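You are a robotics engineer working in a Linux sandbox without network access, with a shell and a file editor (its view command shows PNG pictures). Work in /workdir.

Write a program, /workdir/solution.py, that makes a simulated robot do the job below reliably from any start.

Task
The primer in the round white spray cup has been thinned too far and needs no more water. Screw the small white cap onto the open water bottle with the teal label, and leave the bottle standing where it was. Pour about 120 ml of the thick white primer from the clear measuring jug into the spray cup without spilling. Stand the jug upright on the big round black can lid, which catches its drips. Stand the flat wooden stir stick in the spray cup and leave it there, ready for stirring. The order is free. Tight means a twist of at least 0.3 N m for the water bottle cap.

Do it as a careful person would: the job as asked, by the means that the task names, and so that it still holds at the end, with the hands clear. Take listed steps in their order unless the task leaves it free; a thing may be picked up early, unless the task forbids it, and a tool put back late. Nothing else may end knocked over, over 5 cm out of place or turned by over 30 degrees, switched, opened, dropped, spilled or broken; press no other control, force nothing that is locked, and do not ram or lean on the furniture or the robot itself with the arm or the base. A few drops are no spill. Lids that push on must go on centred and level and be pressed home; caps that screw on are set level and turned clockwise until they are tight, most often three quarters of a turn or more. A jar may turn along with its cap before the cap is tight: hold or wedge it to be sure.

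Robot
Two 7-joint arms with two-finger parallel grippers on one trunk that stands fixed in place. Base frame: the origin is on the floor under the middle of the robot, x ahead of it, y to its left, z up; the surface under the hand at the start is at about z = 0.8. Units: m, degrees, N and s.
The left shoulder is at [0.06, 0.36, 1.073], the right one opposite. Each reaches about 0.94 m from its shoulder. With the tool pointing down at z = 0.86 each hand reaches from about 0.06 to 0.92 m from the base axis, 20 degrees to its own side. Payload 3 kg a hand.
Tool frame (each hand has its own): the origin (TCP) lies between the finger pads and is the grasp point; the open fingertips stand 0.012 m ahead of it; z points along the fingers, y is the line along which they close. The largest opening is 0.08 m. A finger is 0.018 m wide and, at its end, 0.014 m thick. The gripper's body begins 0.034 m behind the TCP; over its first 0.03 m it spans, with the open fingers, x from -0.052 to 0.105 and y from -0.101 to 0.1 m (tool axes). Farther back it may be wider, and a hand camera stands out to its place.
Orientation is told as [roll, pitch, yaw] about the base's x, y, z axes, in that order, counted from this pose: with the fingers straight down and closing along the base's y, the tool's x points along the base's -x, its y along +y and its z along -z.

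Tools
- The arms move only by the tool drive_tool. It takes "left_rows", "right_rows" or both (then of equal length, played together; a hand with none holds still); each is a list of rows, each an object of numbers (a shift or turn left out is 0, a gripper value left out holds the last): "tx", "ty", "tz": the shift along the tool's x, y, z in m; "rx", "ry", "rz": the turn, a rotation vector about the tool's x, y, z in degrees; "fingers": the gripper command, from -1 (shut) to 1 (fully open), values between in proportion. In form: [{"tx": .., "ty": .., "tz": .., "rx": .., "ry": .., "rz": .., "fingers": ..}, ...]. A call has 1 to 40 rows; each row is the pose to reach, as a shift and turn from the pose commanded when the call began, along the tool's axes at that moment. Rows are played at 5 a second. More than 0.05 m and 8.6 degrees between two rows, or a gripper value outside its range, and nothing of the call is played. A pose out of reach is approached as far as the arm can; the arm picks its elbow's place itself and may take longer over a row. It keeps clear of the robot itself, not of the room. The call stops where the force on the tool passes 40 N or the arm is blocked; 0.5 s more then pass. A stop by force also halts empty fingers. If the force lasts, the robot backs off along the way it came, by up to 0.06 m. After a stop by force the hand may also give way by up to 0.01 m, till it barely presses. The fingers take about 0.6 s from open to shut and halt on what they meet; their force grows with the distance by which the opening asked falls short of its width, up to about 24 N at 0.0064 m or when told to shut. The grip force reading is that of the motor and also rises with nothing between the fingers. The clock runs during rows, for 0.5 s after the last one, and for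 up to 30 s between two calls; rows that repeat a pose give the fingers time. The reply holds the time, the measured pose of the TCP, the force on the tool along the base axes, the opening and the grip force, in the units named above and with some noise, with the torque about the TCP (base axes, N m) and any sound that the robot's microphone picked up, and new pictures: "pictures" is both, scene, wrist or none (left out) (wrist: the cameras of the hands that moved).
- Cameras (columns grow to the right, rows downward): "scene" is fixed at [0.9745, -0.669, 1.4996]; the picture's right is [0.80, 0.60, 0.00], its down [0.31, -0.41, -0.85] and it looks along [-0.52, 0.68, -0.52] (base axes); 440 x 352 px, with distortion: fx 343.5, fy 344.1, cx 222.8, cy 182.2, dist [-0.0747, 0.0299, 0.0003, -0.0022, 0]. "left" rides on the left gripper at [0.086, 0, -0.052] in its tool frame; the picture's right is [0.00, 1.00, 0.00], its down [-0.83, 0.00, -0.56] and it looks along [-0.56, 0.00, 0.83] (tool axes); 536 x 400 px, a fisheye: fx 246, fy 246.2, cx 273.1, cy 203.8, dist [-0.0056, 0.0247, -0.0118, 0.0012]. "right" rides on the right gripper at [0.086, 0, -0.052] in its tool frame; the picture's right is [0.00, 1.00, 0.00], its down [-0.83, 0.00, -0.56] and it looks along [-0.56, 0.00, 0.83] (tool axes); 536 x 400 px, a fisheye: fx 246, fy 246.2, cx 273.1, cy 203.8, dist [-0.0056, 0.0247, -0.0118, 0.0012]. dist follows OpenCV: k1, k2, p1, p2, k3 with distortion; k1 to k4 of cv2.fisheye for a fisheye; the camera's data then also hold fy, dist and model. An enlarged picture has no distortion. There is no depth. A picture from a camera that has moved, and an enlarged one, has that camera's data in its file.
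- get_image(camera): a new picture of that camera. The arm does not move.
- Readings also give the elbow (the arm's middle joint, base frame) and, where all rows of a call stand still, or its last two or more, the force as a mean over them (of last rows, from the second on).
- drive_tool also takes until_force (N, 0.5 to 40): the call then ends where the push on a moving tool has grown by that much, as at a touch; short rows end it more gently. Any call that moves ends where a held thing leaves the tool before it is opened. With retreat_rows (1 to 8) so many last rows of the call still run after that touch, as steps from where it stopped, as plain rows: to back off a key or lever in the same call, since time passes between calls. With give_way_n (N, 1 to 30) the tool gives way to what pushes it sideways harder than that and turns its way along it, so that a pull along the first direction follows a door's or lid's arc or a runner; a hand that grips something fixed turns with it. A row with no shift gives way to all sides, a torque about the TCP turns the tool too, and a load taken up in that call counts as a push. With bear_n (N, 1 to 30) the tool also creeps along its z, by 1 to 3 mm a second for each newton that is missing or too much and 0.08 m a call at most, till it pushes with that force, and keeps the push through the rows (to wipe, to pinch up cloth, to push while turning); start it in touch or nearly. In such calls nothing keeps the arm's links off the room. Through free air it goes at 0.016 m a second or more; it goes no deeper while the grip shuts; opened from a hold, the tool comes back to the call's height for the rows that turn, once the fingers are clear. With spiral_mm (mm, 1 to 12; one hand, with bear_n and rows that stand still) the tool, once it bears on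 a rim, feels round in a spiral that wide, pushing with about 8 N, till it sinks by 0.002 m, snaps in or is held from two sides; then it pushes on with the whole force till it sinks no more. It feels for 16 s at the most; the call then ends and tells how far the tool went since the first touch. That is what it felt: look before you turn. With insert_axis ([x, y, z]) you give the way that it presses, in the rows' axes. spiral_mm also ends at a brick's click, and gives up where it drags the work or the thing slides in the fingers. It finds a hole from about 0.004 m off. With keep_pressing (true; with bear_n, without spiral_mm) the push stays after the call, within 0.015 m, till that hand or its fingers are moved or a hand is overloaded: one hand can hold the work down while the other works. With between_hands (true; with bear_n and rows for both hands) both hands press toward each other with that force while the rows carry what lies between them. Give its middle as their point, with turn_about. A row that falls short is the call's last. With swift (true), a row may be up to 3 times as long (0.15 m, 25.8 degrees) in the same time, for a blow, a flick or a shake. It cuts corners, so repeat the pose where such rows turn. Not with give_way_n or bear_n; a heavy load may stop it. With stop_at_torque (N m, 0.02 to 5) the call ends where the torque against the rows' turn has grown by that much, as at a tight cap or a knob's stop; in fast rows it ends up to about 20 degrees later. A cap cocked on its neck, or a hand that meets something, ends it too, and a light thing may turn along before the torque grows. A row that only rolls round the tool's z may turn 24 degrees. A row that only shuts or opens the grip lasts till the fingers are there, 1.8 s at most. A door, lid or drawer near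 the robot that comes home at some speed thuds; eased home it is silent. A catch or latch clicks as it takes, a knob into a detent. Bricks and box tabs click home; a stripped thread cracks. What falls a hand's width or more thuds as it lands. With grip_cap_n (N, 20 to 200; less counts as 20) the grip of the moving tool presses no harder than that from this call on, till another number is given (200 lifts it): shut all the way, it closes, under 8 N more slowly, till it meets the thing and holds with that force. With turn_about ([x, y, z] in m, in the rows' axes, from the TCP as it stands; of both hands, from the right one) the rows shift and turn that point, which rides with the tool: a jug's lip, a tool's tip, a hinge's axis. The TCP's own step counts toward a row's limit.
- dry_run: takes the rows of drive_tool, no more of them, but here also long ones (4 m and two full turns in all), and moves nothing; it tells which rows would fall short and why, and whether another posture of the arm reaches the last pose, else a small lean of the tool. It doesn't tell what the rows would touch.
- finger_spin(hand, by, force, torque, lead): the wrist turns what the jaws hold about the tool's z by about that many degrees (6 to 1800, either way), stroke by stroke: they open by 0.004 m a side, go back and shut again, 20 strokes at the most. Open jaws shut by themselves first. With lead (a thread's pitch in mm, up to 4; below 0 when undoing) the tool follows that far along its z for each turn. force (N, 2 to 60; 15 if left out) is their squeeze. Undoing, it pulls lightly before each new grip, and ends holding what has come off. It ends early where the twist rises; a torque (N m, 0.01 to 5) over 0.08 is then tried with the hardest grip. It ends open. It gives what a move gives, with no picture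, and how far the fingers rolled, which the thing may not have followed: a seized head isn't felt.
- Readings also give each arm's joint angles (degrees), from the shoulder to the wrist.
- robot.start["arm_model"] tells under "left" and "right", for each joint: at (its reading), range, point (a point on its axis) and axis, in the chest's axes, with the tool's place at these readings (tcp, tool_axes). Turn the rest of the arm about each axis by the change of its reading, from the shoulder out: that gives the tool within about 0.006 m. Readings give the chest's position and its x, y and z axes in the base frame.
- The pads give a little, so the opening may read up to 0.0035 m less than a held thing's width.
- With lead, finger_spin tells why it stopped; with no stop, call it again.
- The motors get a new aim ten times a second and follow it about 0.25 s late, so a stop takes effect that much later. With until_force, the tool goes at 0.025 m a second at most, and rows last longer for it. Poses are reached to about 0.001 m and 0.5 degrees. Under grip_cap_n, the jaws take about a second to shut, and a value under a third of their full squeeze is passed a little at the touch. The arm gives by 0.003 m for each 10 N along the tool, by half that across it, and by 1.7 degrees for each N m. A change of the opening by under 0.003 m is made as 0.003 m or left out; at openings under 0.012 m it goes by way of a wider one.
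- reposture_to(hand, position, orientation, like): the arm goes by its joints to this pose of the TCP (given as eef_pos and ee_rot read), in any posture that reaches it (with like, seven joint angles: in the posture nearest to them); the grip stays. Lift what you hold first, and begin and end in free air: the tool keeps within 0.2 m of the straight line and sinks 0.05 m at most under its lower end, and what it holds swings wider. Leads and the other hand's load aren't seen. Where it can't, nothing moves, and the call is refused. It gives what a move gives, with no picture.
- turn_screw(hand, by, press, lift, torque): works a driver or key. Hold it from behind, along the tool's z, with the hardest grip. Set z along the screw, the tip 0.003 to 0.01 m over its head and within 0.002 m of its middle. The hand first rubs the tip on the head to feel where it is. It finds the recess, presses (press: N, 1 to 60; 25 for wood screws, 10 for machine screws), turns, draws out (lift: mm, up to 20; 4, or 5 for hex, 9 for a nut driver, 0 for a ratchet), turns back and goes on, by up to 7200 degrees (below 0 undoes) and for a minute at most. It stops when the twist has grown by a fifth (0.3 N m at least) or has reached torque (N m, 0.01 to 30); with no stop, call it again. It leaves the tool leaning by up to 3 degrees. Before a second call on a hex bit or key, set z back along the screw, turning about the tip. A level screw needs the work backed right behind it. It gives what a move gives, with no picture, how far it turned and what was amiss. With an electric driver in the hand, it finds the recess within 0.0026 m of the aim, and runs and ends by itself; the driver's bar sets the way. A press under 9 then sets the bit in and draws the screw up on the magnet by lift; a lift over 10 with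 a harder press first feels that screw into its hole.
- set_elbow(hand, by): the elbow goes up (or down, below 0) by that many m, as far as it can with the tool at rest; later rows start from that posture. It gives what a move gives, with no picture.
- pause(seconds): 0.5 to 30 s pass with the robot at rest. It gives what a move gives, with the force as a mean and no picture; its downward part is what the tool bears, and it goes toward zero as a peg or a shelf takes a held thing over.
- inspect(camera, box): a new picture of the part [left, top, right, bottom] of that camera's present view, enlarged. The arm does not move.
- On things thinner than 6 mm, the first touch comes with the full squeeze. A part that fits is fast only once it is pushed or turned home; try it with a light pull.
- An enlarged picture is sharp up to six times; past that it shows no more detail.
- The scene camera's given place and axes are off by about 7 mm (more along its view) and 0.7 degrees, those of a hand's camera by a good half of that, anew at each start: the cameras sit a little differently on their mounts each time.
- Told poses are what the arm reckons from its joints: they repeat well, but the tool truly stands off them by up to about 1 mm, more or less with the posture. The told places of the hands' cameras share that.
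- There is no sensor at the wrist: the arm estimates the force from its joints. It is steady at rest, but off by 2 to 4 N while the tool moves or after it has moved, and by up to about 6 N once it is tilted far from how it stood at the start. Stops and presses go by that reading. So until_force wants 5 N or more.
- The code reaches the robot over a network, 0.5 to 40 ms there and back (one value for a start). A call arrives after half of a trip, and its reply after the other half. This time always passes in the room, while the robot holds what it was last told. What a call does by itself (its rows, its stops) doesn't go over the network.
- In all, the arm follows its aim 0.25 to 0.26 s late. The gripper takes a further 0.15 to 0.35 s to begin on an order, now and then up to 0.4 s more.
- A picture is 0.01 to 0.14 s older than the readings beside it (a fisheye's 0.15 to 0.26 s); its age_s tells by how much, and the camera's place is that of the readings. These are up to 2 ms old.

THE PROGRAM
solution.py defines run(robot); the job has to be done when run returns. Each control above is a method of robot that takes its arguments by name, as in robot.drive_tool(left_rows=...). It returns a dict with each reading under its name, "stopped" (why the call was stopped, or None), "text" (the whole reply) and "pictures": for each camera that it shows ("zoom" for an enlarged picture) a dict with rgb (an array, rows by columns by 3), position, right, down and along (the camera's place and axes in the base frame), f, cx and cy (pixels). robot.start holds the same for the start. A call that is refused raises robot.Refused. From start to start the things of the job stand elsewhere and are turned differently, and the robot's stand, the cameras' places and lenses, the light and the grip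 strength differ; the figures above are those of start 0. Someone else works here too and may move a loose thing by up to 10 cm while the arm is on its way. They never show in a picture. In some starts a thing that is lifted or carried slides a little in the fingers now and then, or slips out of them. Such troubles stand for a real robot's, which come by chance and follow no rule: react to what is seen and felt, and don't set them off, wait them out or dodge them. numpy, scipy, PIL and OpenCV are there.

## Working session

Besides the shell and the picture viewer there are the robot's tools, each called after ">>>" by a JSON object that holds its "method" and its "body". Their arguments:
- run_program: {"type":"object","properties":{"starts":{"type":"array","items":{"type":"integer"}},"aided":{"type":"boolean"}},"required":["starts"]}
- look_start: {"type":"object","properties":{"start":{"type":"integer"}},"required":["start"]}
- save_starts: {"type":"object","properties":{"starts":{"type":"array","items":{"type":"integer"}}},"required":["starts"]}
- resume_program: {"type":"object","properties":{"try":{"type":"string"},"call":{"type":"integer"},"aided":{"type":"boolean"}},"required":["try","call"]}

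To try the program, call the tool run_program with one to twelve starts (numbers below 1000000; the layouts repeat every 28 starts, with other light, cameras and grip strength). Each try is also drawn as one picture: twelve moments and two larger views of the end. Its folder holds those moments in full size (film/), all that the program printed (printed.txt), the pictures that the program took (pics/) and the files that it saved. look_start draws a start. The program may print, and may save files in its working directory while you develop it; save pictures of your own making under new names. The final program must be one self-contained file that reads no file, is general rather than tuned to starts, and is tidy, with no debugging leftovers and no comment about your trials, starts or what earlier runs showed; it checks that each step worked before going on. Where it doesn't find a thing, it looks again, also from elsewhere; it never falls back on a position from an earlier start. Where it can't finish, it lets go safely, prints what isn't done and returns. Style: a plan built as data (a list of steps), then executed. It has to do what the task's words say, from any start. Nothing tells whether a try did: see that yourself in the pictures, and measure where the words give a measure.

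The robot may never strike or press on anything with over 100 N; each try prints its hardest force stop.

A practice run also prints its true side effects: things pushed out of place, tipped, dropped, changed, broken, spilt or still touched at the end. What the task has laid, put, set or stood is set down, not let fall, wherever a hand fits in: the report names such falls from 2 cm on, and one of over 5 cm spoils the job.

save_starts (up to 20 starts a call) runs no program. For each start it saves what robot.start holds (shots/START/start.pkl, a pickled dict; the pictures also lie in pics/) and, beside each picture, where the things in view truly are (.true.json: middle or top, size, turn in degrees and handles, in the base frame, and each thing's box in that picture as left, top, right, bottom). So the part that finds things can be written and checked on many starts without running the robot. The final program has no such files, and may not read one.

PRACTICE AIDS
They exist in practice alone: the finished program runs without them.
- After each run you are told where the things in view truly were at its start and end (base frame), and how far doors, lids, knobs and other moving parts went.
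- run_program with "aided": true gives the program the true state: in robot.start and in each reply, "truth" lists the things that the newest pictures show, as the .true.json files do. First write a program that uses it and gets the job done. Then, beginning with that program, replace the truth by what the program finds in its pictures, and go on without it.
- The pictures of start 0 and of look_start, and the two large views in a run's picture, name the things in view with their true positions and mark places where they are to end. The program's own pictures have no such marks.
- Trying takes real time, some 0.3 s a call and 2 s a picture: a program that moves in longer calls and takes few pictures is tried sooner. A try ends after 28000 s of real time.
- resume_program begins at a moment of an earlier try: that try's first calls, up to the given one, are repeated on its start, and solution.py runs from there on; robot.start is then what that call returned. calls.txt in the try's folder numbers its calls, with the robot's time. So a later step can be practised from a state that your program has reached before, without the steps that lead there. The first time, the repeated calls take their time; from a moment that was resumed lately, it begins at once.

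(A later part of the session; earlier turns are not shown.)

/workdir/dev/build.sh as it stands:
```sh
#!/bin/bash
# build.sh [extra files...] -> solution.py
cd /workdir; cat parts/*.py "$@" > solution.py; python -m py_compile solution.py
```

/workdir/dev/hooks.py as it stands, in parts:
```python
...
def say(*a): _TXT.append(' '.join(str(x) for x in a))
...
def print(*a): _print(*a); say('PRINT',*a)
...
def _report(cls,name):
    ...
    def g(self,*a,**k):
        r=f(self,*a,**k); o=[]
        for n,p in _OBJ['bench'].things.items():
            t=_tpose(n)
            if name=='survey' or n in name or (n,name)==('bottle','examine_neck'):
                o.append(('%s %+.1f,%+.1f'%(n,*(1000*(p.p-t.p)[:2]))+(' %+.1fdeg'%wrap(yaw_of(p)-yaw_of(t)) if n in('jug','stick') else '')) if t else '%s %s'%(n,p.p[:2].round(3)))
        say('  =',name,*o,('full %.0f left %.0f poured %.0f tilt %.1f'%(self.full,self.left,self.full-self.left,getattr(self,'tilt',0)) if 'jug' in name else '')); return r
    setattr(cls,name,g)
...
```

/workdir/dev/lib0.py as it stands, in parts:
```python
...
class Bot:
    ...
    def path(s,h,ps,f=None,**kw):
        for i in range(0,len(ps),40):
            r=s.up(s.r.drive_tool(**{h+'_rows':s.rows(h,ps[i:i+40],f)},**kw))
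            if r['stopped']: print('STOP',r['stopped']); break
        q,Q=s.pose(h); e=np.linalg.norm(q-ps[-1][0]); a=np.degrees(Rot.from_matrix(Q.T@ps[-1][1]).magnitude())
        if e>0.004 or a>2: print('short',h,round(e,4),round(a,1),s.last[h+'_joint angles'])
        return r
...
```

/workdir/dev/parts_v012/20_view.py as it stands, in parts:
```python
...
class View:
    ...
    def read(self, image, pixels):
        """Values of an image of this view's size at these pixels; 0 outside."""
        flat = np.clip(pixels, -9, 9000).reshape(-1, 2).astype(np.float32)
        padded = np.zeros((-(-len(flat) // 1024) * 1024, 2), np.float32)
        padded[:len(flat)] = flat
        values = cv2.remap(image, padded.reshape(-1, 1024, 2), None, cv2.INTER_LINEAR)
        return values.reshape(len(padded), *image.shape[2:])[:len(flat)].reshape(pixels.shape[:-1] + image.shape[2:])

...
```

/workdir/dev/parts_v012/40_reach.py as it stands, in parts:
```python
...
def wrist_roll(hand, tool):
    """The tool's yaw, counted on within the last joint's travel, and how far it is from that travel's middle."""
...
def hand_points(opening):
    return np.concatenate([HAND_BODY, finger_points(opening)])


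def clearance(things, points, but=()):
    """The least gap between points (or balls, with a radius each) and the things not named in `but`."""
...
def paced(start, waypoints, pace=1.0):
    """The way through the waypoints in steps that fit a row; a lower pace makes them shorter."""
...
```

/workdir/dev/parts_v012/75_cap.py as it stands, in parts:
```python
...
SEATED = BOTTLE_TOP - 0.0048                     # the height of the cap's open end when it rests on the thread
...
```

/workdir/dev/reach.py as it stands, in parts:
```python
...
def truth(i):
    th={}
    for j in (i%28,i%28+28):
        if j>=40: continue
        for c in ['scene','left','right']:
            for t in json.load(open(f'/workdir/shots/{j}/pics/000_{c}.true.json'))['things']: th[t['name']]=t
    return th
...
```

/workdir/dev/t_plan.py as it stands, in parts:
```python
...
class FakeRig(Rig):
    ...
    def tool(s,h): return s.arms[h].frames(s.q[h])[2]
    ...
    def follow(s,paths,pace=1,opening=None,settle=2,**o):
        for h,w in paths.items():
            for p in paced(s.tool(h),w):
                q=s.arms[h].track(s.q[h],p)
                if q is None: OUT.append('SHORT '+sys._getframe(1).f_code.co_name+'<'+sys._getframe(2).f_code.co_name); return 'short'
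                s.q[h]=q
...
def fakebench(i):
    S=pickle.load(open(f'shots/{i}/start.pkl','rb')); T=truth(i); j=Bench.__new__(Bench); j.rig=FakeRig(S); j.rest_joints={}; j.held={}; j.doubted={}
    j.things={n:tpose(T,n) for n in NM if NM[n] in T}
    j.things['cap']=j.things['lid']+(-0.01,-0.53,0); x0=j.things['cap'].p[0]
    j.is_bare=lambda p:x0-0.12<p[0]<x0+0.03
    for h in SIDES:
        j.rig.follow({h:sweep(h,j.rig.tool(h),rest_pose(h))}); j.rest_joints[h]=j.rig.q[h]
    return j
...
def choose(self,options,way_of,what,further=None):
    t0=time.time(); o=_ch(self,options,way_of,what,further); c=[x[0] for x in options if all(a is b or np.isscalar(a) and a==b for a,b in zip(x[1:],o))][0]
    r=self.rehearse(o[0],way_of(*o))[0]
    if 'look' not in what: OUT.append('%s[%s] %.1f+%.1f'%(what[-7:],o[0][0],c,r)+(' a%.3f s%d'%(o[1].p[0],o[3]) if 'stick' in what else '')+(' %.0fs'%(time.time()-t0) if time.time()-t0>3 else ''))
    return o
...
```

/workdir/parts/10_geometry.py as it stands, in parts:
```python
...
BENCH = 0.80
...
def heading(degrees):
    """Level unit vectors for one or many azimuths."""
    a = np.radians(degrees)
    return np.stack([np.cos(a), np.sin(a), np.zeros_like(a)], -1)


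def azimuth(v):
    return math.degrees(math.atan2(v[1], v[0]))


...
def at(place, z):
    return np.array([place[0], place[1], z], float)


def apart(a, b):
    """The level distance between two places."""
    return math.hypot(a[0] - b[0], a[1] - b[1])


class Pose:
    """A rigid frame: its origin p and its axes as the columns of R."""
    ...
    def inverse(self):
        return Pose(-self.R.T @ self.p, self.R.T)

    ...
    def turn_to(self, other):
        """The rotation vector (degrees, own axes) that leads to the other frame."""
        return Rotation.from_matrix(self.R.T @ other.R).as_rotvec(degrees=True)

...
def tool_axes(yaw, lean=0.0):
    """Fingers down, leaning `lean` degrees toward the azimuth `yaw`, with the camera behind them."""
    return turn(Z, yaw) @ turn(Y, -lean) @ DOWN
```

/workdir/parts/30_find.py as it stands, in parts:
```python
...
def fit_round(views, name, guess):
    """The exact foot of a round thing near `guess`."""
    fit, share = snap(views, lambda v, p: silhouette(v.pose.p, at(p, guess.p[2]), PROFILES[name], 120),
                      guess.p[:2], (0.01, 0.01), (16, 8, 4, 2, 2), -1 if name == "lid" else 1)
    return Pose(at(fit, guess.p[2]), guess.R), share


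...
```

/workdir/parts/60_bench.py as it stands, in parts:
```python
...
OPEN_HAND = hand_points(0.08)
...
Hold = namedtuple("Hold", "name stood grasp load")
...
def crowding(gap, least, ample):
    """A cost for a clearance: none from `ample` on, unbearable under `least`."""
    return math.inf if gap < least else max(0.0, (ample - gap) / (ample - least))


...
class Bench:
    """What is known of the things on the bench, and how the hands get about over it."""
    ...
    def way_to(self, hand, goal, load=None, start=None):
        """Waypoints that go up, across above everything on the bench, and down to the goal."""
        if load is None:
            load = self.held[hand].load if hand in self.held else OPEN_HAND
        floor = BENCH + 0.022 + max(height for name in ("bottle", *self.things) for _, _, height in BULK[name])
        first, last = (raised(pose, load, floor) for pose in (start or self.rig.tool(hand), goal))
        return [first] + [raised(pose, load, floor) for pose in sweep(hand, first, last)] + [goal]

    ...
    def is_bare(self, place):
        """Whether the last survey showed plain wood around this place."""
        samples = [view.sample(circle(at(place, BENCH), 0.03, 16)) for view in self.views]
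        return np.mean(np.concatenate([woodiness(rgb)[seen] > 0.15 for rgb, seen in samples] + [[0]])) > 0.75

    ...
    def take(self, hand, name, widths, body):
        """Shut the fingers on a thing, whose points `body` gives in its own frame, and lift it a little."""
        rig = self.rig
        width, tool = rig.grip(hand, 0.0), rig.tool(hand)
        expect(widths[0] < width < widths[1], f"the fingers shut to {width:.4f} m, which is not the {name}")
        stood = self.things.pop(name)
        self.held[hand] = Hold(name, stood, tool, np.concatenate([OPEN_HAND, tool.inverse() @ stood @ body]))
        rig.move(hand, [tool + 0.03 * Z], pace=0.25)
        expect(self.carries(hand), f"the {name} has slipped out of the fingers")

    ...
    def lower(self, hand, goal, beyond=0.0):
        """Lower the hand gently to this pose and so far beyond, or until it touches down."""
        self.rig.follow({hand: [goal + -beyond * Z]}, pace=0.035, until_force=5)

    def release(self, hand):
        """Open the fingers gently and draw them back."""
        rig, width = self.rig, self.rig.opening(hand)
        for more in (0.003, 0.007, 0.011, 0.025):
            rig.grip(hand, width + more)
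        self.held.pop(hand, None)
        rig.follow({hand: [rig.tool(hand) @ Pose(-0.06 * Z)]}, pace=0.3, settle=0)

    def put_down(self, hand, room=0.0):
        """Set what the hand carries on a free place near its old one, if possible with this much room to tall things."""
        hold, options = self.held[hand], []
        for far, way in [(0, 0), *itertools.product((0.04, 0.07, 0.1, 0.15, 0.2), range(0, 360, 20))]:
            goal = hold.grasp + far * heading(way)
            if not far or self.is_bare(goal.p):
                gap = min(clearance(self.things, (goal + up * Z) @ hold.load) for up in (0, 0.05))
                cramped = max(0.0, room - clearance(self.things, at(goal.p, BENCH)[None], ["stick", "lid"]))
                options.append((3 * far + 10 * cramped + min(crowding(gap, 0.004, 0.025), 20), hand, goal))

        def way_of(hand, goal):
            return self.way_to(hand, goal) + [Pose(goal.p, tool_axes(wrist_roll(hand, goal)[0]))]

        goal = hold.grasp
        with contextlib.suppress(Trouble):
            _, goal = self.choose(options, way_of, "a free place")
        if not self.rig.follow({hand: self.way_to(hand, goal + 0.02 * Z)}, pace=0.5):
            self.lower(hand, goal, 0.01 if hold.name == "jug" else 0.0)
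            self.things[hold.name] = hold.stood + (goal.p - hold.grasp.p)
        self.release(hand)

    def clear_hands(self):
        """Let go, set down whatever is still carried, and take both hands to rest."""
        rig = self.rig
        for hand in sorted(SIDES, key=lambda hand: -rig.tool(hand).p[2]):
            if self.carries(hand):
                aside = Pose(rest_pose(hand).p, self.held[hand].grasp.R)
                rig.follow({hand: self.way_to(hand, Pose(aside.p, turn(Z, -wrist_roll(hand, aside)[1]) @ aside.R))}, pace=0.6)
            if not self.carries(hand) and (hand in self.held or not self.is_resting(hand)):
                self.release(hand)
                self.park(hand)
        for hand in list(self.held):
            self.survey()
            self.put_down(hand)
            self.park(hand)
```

```bash
cd /workdir && sed -i "s/    j.is_bare=lambda/    j.survey=lambda:expect(False,'survey wanted'); j.is_bare=lambda/" dev/t_plan.py && (python dev/t_plan.py $(seq 17 21) > /tmp/a.txt 2>&1 &  python dev/t_plan.py $(seq 22 27) > /tmp/b.txt 2>&1; wait); cat /tmp/a.txt /tmp/b.txt; python - <<'E'
import sys; sys.path.insert(0,'/workdir/dev')
from reach import truth
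for i in (17,20): print({k:v['centre'] for k,v in truth(i).items() if 'bottle' in k or 'lid' in k or 'stick' in k})
E
```

```text
17 pour[l] 0.5+0.0 | the lid[l] 0.0+0.0 | the cap[r] 5.9+0.9 | SHORT put_down<take_cap | FAIL take_cap survey wanted | e stick[r] 0.0+0.0 a0.205 s1 3s
18 pour[r] 0.5+0.0 | the lid[r] 0.1+0.0 | the cap[r] 0.0+0.7 |  bottle[l] 0.7+0.0 | e stick[l] 0.5+0.0 a0.242 s-1 4s
19 pour[l] 0.5+0.0 | the lid[l] 0.0+0.0 | the cap[r] 4.5+0.2 | e place[r] 0.3+0.0 | the cap[r] 0.0+0.0 |  bottle[l] 0.0+0.0 | e stick[l] 0.0+0.0 a0.205 s1 3s
20 pour[l] 0.5+0.0 | the lid[l] 0.0+0.0 | the cap[r] 4.3+0.7 | e place[r] 0.4+0.5 | the cap[r] 0.0+0.4 |  bottle[l] 0.5+0.1 | e stick[r] 0.0+0.1 a0.205 s1 4s
21 pour[l] 1.9+0.0 | the lid[l] 0.0+0.0 | the cap[r] 0.1+0.0 |  bottle[l] 0.7+0.0 | e stick[r] 0.2+0.0 a0.205 s1 2s
22 pour[l] 0.6+0.0 | the lid[l] 0.0+0.0 | the cap[r] 0.1+0.0 |  bottle[l] 0.7+0.0 | e stick[l] 0.4+0.0 a0.285 s1 3s
23 pour[l] 0.7+0.0 | the lid[l] 0.0+0.0 | the cap[r] 0.2+0.0 |  bottle[l] 0.9+0.1 | e stick[l] 0.0+0.0 a0.205 s1 2s
24 pour[l] 0.9+0.0 | the lid[l] 0.0+0.0 | the cap[r] 4.5+0.8 | e place[r] 0.4+0.4 | the cap[r] 0.0+0.5 |  bottle[l] 0.0+0.9 | e stick[l] 0.0+0.0 a0.205 s1 3s
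25 pour[r] 0.9+0.0 | the lid[r] 0.0+0.0 | the cap[r] 4.3+0.5 | e place[r] 0.3+0.2 | the cap[r] 0.0+0.0 |  bottle[l] 0.5+0.0 | e stick[r] 0.2+0.2 a0.242 s1 3s
26 pour[r] 1.1+0.0 | the lid[r] 0.3+0.0 | the cap[r] 0.1+0.0 |  bottle[l] 0.5+0.0 | e stick[r] 0.4+0.1 a0.285 s1 3s
27 pour[l] 1.2+0.0 | the lid[l] 0.0+0.0 | the cap[r] 0.8+0.6 |  bottle[l] 0.7+0.0 | e stick[l] 0.0+0.0 a0.205 s1 2s
{'water bottle': [0.338, -0.131, 0.899], 'primer can lid': [0.38, 0.33, 0.804], 'stir stick': [0.245, 0.035, 0.802]}
{'water bottle': [0.408, -0.128, 0.899], 'primer can lid': [0.38, 0.33, 0.804], 'stir stick': [0.261, 0.049, 0.802], 'water bottle cap': [0.37, -0.2, 0.805]}
```

```bash
cd /workdir && python - <<'E'
f='parts/60_bench.py'
s=open(f).read()
a=s.index('    def put_down('); b=s.index('    def clear_hands(')
s=s[:a]+'''    def put_down(self, hand, room=0.0):
        """Set what the hand carries on a free place near its old one, if possible with this much room to tall things."""
        hold, here, options = self.held[hand], self.rig.tool(hand), []

        def gap(poses):
            return min(clearance(self.things, pose @ hold.load) for pose in poses)

        for far, way in [(0, 0), *itertools.product((0.04, 0.07, 0.1, 0.15, 0.2), range(0, 360, 20))]:
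            goal = hold.grasp + far * heading(way)
            if not far or self.is_bare(goal.p):
                above = goal + 0.02 * Z
                cramped = max(0.0, room - clearance(self.things, at(goal.p, BENCH)[None], ["stick", "lid"]))
                cost = 3 * far + 10 * cramped + min(crowding(gap([goal, goal + 0.05 * Z]), 0.004, 0.025), 20)
                options.append((cost + 2, hand, self.way_to(hand, above), goal))
                if here.gap(hold.grasp)[0] < 0.05:
                    options.append((cost + crowding(gap(paced(here, [above], 0.5)), 0.003, 0.02), hand, [above], goal))

        def way_of(hand, waypoints, goal):
            return waypoints + [goal, Pose(goal.p, tool_axes(wrist_roll(hand, goal)[0]))]

        _, _, waypoints, goal = options[0]
        with contextlib.suppress(Trouble):
            _, waypoints, goal = self.choose(options, way_of, "a free place")
        if not self.rig.follow({hand: waypoints}, pace=0.4):
            self.lower(hand, goal, 0.01 if hold.name == "jug" else 0.0)
            self.things[hold.name] = hold.stood + (goal.p - hold.grasp.p)
        self.release(hand)

'''+s[b:]
s=s.replace('''        stood = self.things.pop(name)
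        self.held[hand] = Hold(name, stood, tool, np.concatenate([OPEN_HAND, tool.inverse() @ stood @ body]))''','''        stood = self.things.pop(name)
        load = np.concatenate([hand_points(width + 0.02), tool.inverse() @ stood @ body])
        self.held[hand] = Hold(name, stood, tool, load)''')
open(f,'w').write(s)
E
(python dev/t_plan.py 17 0 2 5 7 > /tmp/a.txt 2>&1 &  python dev/t_plan.py 15 19 20 24 25 > /tmp/b.txt 2>&1; wait); cat /tmp/a.txt /tmp/b.txt
```

```text
17 pour[l] 0.5+0.0 | the lid[l] 0.0+0.0 | the cap[r] 5.9+0.9 | e place[r] 0.3+0.7 | FAIL take_cap no hand finds a way to look down on its work | e stick[r] 0.0+0.0 a0.205 s1 3s
0 pour[l] 1.6+0.0 | the lid[l] 0.0+0.0 | the cap[r] 4.4+0.9 | e place[r] 2.5+0.5 | the cap[r] 0.1+0.2 |  bottle[l] 0.0+0.0 | e stick[l] 0.0+0.2 a0.205 s1 3s
2 pour[r] 1.2+0.0 | the lid[r] 0.0+0.0 | the cap[r] 4.6+0.9 | e place[r] 0.4+0.7 | the cap[r] 0.0+0.4 |  bottle[l] 0.8+0.0 | e stick[r] 0.4+0.0 a0.285 s1 3s
5 pour[l] 0.5+0.0 | the lid[l] 0.0+0.0 | the cap[r] 4.1+0.3 | e place[r] 0.4+0.0 | the cap[r] 0.0+0.1 |  bottle[l] 0.9+0.0 | e stick[l] 1.1+0.2 a0.205 s1 5s
7 pour[r] 0.8+0.0 | the lid[r] 0.1+0.0 | the cap[r] 4.2+0.9 | e place[r] 0.5+0.8 | the cap[r] 0.0+0.3 |  bottle[l] 0.8+0.0 | e stick[l] 0.4+0.0 a0.242 s1 4s
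15 pour[r] 1.0+0.0 | the lid[r] 0.4+0.0 | the cap[r] 4.0+0.3 | e place[r] 0.4+0.0 | the cap[r] 0.0+0.0 |  bottle[l] 0.0+0.3 | e stick[l] 0.0+0.0 a0.205 s1 4s
19 pour[l] 0.5+0.0 | the lid[l] 0.0+0.0 | the cap[r] 4.5+0.2 | e place[r] 0.3+0.0 | the cap[r] 0.0+0.0 |  bottle[l] 0.0+0.0 | e stick[l] 0.0+0.0 a0.205 s1 3s
20 pour[l] 0.5+0.0 | the lid[l] 0.0+0.0 | the cap[r] 4.3+0.7 | e place[r] 0.4+0.6 | the cap[r] 0.0+0.4 |  bottle[l] 0.5+0.1 | e stick[r] 0.2+0.0 a0.242 s1 5s
24 pour[l] 0.9+0.0 | the lid[l] 0.0+0.0 | the cap[r] 4.5+0.8 | e place[r] 2.5+0.4 | the cap[r] 0.0+0.5 |  bottle[l] 0.0+0.9 | e stick[l] 0.0+0.0 a0.205 s1 3s
25 pour[r] 0.9+0.0 | the lid[r] 0.0+0.0 | the cap[r] 4.3+0.5 | e place[r] 0.3+0.2 | the cap[r] 0.0+0.0 |  bottle[l] 0.5+0.0 | e stick[r] 0.2+0.0 a0.242 s1 3s
```

```bash
cd /workdir && python - <<'E'
f='parts/60_bench.py'
s=open(f).read()
old='''            return waypoints + [goal, Pose(goal.p, tool_axes(wrist_roll(hand, goal)[0]))]
'''
new='''            again = Pose(goal.p, tool_axes(wrist_roll(hand, goal)[0]))       # it is to be taken again from there
            return waypoints + [goal] + self.way_to(hand, again, start=goal)
'''
assert old in s
open(f,'w').write(s.replace(old,new))
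E
(python dev/t_plan.py 17 0 2 5 7 > /tmp/a.txt 2>&1 &  python dev/t_plan.py 15 19 20 24 25 > /tmp/b.txt 2>&1; wait); cat /tmp/a.txt /tmp/b.txt; grep "take_cap" runs/012_start17/log.txt | cut -c1-200
```

```text
17 pour[l] 0.5+0.0 | the lid[l] 0.0+0.0 | the cap[r] 5.9+0.9 | e place[r] 0.5+0.8 | the cap[r] 0.5+0.9 |  bottle[l] 0.0+0.0 | e stick[r] 0.0+0.0 a0.205 s1 4s
0 pour[l] 1.6+0.0 | the lid[l] 0.0+0.0 | the cap[r] 4.4+0.9 | e place[r] 2.5+0.5 | the cap[r] 0.1+0.2 |  bottle[l] 0.0+0.0 | e stick[l] 0.0+0.2 a0.205 s1 3s
2 pour[r] 1.2+0.0 | the lid[r] 0.0+0.0 | the cap[r] 4.6+0.9 | e place[r] 0.4+0.7 | the cap[r] 0.0+0.4 |  bottle[l] 0.8+0.0 | e stick[r] 0.4+0.0 a0.285 s1 3s
5 pour[l] 0.5+0.0 | the lid[l] 0.0+0.0 | the cap[r] 4.1+0.3 | e place[r] 0.4+0.1 | the cap[r] 0.0+0.1 |  bottle[l] 0.9+0.0 | e stick[l] 1.1+0.2 a0.205 s1 5s
7 pour[r] 0.8+0.0 | the lid[r] 0.1+0.0 | the cap[r] 4.2+0.9 | e place[r] 0.5+0.9 | the cap[r] 0.0+0.3 |  bottle[l] 0.8+0.0 | e stick[l] 0.4+0.0 a0.242 s1 4s
15 pour[r] 1.0+0.0 | the lid[r] 0.4+0.0 | the cap[r] 4.0+0.3 | e place[r] 0.4+0.0 | the cap[r] 0.0+0.0 |  bottle[l] 0.0+0.3 | e stick[l] 0.0+0.0 a0.205 s1 4s
19 pour[l] 0.5+0.0 | the lid[l] 0.0+0.0 | the cap[r] 4.5+0.2 | e place[r] 0.3+0.0 | the cap[r] 0.0+0.0 |  bottle[l] 0.0+0.0 | e stick[l] 0.0+0.0 a0.205 s1 3s
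20 pour[l] 0.5+0.0 | the lid[l] 0.0+0.0 | the cap[r] 4.3+0.7 | e place[r] 0.4+0.6 | the cap[r] 0.0+0.4 |  bottle[l] 0.5+0.1 | e stick[r] 0.2+0.0 a0.242 s1 5s
24 pour[l] 0.9+0.0 | the lid[l] 0.0+0.0 | the cap[r] 4.5+0.8 | e place[r] 2.5+0.5 | the cap[r] 0.0+0.5 |  bottle[l] 0.0+0.9 | e stick[l] 0.0+0.0 a0.205 s1 3s
25 pour[r] 0.9+0.0 | the lid[r] 0.0+0.0 | the cap[r] 4.3+0.5 | e place[r] 0.3+0.2 | the cap[r] 0.0+0.0 |  bottle[l] 0.5+0.0 | e stick[r] 0.2+0.0 a0.242 s1 3s
53 115s take_cap/grasp_cap/examine_cap/hover r [ 0.436  -0.2043  1.0443] w 0.08 F [0.3, 0.3, -1.9] q [ -6 -14  25 134  11  76  13]  
56 118s take_cap/grasp_cap r [ 0.3678 -0.2     0.8458] w 0.046 F [0.3, 1.4, -1.4] q [ -8   4  29 152  18  46  22]  
60 120s take_cap/grasp_cap r [ 0.3693 -0.1996  0.8151] w 0.046 F [0.0, 0.4, -0.2] q [ -7  10  28 151  15  41  23]  
61 122s take_cap/grasp_cap/take r [ 0.3692 -0.1995  0.8151] w 0.029 F [0.0, 0.4, -0.2] q [ -7  10  28 151  15  41  23]  
63 130s take_cap/shift_cap r [ 0.3195 -0.286   0.8236] w 0.029 F [1.9, 0.2, -1.6] q [-10  -1  22 164  18  41  11]  
64 131s take_cap/shift_cap/lower r [ 0.3196 -0.2861  0.8151] w 0.029 F [2.4, 0.5, 0.4] q [-10   1  22 164  17  39  11] STOP stopped in row 6 (right hand): the force on the tool changed by as much as w
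65 132s take_cap/shift_cap/release r [ 0.3196 -0.2861  0.8151] w 0.032 F [2.4, 0.6, 0.4] q [-10   1  22 164  17  39  11]  
66 134s take_cap/shift_cap/release r [ 0.3196 -0.2861  0.8151] w 0.0361 F [2.5, 0.6, 0.3] q [-11   1  22 164  17  39  11]  
67 135s take_cap/shift_cap/release r [ 0.3196 -0.2861  0.8151] w 0.04 F [2.4, 0.6, 0.4] q [-11   1  22 164  17  39  11]  
68 136s take_cap/shift_cap/release r [ 0.3196 -0.2861  0.8151] w 0.0541 F [2.4, 0.6, 0.3] q [-11   1  22 164  17  39  11]  
69 138s take_cap/shift_cap/release r [ 0.3434 -0.293   0.8694] w 0.0541 F [1.4, 0.4, -1.6] q [-11  -8  21 160  16  52  11]  
71 140s take_cap/grasp_cap/examine_cap/hover r [ 0.3833 -0.3028  1.0443] w 0.0541 F [-0.9, -0.7, -1.3] q [-11 -28  16 147  13  78  12]  
74 144s take_cap/grasp_cap r [ 0.3192 -0.2874  0.8424] w 0.046 F [0.4, -0.7, -1.8] q [-43 -43  84 172  76  44  13]  
78 146s take_cap/grasp_cap r [ 0.3204 -0.2859  0.813 ] w 0.046 F [0.5, -1.5, -0.8] q [-54 -38  96 170  84  38   8]  
79 148s take_cap/grasp_cap/take r [ 0.3204 -0.286   0.813 ] w 0.0292 F [0.5, -1.5, -0.8] q [-54 -38  96 170  84  38   8]  
```

```bash
cd /workdir && python - <<'E'
f='dev/hooks.py'
s=open(f).read()
s=s.replace("""('full %.0f left %.0f poured %.0f tilt %.1f'%(self.full,self.left,self.full-self.left,getattr(self,'tilt',0)) if 'jug' in name else '')""","""('full %.0f left %.0f poured %.0f'%(self.full,self.left,self.full-self.left) if 'jug' in name else '')""")
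s=s.replace("""            if name=='survey' or n in name or""","""            if name=='survey' or (n in name and name!='examine_bottle') or""")
s+='''
def _wrapfit(name,fmt):
    f=globals()[name]
    def g(*a,**k):
        r=f(*a,**k)
        if _sys._getframe(1).f_locals.get('self') is not None: say('  ~',name,_sys._getframe(1).f_code.co_name,fmt(a,r))
        return r
    globals()[name]=g
_wrapfit('refit',lambda a,r:'%s %.2f %.1f'%(a[1],r[1],1000*apart(r[0].p,a[2].p)))
_wrapfit('fit_neck',lambda a,r:'%.2f capfit %.2f'%(r[1],fit_round([a[0]],'cap',Pose(at(a[1].p,SEATED)))[1]))
_wrapfit('fit_held_cap',lambda a,r:'%s %.2f proud %.1f'%(np.round(r[0]*1000,1),r[1],1000*(a[0][0].tool.p[2]-r[0][2]-SEATED)))
_wrapfit('fit_held_stick',lambda a,r:'%s %s %.2f'%(np.round(1000*(r[0].inverse()@PINCH-a[1].inverse()@PINCH),1),np.round(a[1].turn_to(r[0]),1),r[1]))
_wrapfit('spot_stood_stick',lambda a,r:'%.2f'%r)
_wrapfit('fit_cup',lambda a,r:'%.2f'%r[1])
_wrapfit('fit_stick',lambda a,r:'%.2f'%r[1])
_wrapfit('fit_round',lambda a,r:'%s %.2f'%(a[1],r[1]))
_wrapfit('fit_primer',lambda a,r:'%.2f'%r[2])
_wrapfit('fit_spout',lambda a,r:'%.2f'%r[1])
_search=Bench.search
def _s(self,name):
    r=_search(self,name); _OBJ.setdefault('ev',[]).append('%s %.2f'%(name,r[1]))
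    if name=='can': say('  ~ evidence',*_OBJ.pop('ev'))
    return r
Bench.search=_s
_choose=Bench.choose
def _c(self,options,way_of,what,further=None):
    o=_choose(self,options,way_of,what,further)
    if 'stick' in what: say('  ~ plan',o[0],'along %.3f yaw %.0f way %.0f side %d'%(o[1].p[0],azimuth(-o[1].R[:,0]),o[2],o[3]))
    return o
Bench.choose=_c
'''
open(f,'w').write(s)
E
dev/build.sh dev/hooks.py
```

```text
(no output)
```

>>> {"method": "run_program", "body": {"starts": [26,27], "aided": true}}

```text
start 26: the program ran to its end; ended at 470 s after 182 calls; force stops 1, the hardest at 40 N; side effects: none; picture: runs/013_start26/film.png
truly, at the start (base frame, m): water bottle middle [0.426, -0.043, 0.899], turned 24.0 degrees; measuring jug middle [0.46, 0.115, 0.872], turned -90.0 degrees; spray cup middle [0.84, -0.143, 0.86], turned 94.0 degrees; primer can lid middle [0.43, 0.33, 0.804], turned -90.0 degrees; stir stick middle [0.31, -0.184, 0.802], turned -67.0 degrees; water bottle cap middle [0.42, -0.2, 0.805], turned -90.0 degrees
truly, at the end (base frame, m): water bottle middle [0.425, -0.041, 0.899], turned 27.0 degrees; measuring jug middle [0.432, 0.317, 0.881], turned -61.0 degrees; spray cup middle [0.842, -0.141, 0.86], turned 95.0 degrees; primer can lid middle [0.429, 0.33, 0.804], turned -90.0 degrees; stir stick middle [0.869, -0.126, 0.957], turned -152.0 degrees
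truly, parts that move: primer can bail turns from 127 (shut) to 0 (open) degrees: 127 at the start, 127 to 127 on the way, 127 at the end
screw the cap onto the water bottle: the right hand ended 0.001 m and 0 degrees off its goal: stopped in row 7 (right hand): the force on the tool passed its limit at 40 N (the readings are from after the stop); the commanded pose is now the measured one
stand the stir stick in the spray cup: the cup no longer shows where it was
done: pour about 120 ml of primer into the spray cup
done: stand the jug on the can lid
done: screw the cap onto the water bottle
done: stand the stir stick in the spray cup
calls 182 clock 470.0 real 1483

start 27: the program ran to its end; ended at 305 s after 121 calls; force stops 0; side effects: none; picture: runs/013_start27/film.png
truly, at the start (base frame, m): water bottle middle [0.622, -0.174, 0.899], turned -127.0 degrees; measuring jug middle [0.579, 0.048, 0.872], turned 64.0 degrees; spray cup middle [0.829, 0.018, 0.86], turned -117.0 degrees; primer can lid middle [0.58, 0.28, 0.804], turned -90.0 degrees; stir stick middle [0.47, -0.05, 0.802], turned -90.0 degrees; water bottle cap middle [0.57, -0.25, 0.805], turned -90.0 degrees
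truly, at the end (base frame, m): water bottle middle [0.623, -0.174, 0.899], turned -127.0 degrees; measuring jug middle [0.594, 0.288, 0.881], turned 27.0 degrees; spray cup middle [0.83, 0.017, 0.86], turned -116.0 degrees; primer can lid middle [0.58, 0.28, 0.804], turned -90.0 degrees; stir stick middle [0.861, 0.021, 0.957], turned -175.0 degrees
done: pour about 120 ml of primer into the spray cup
done: stand the jug on the can lid
done: screw the cap onto the water bottle
done: stand the stir stick in the spray cup
calls 121 clock 305.4 real 1119
```

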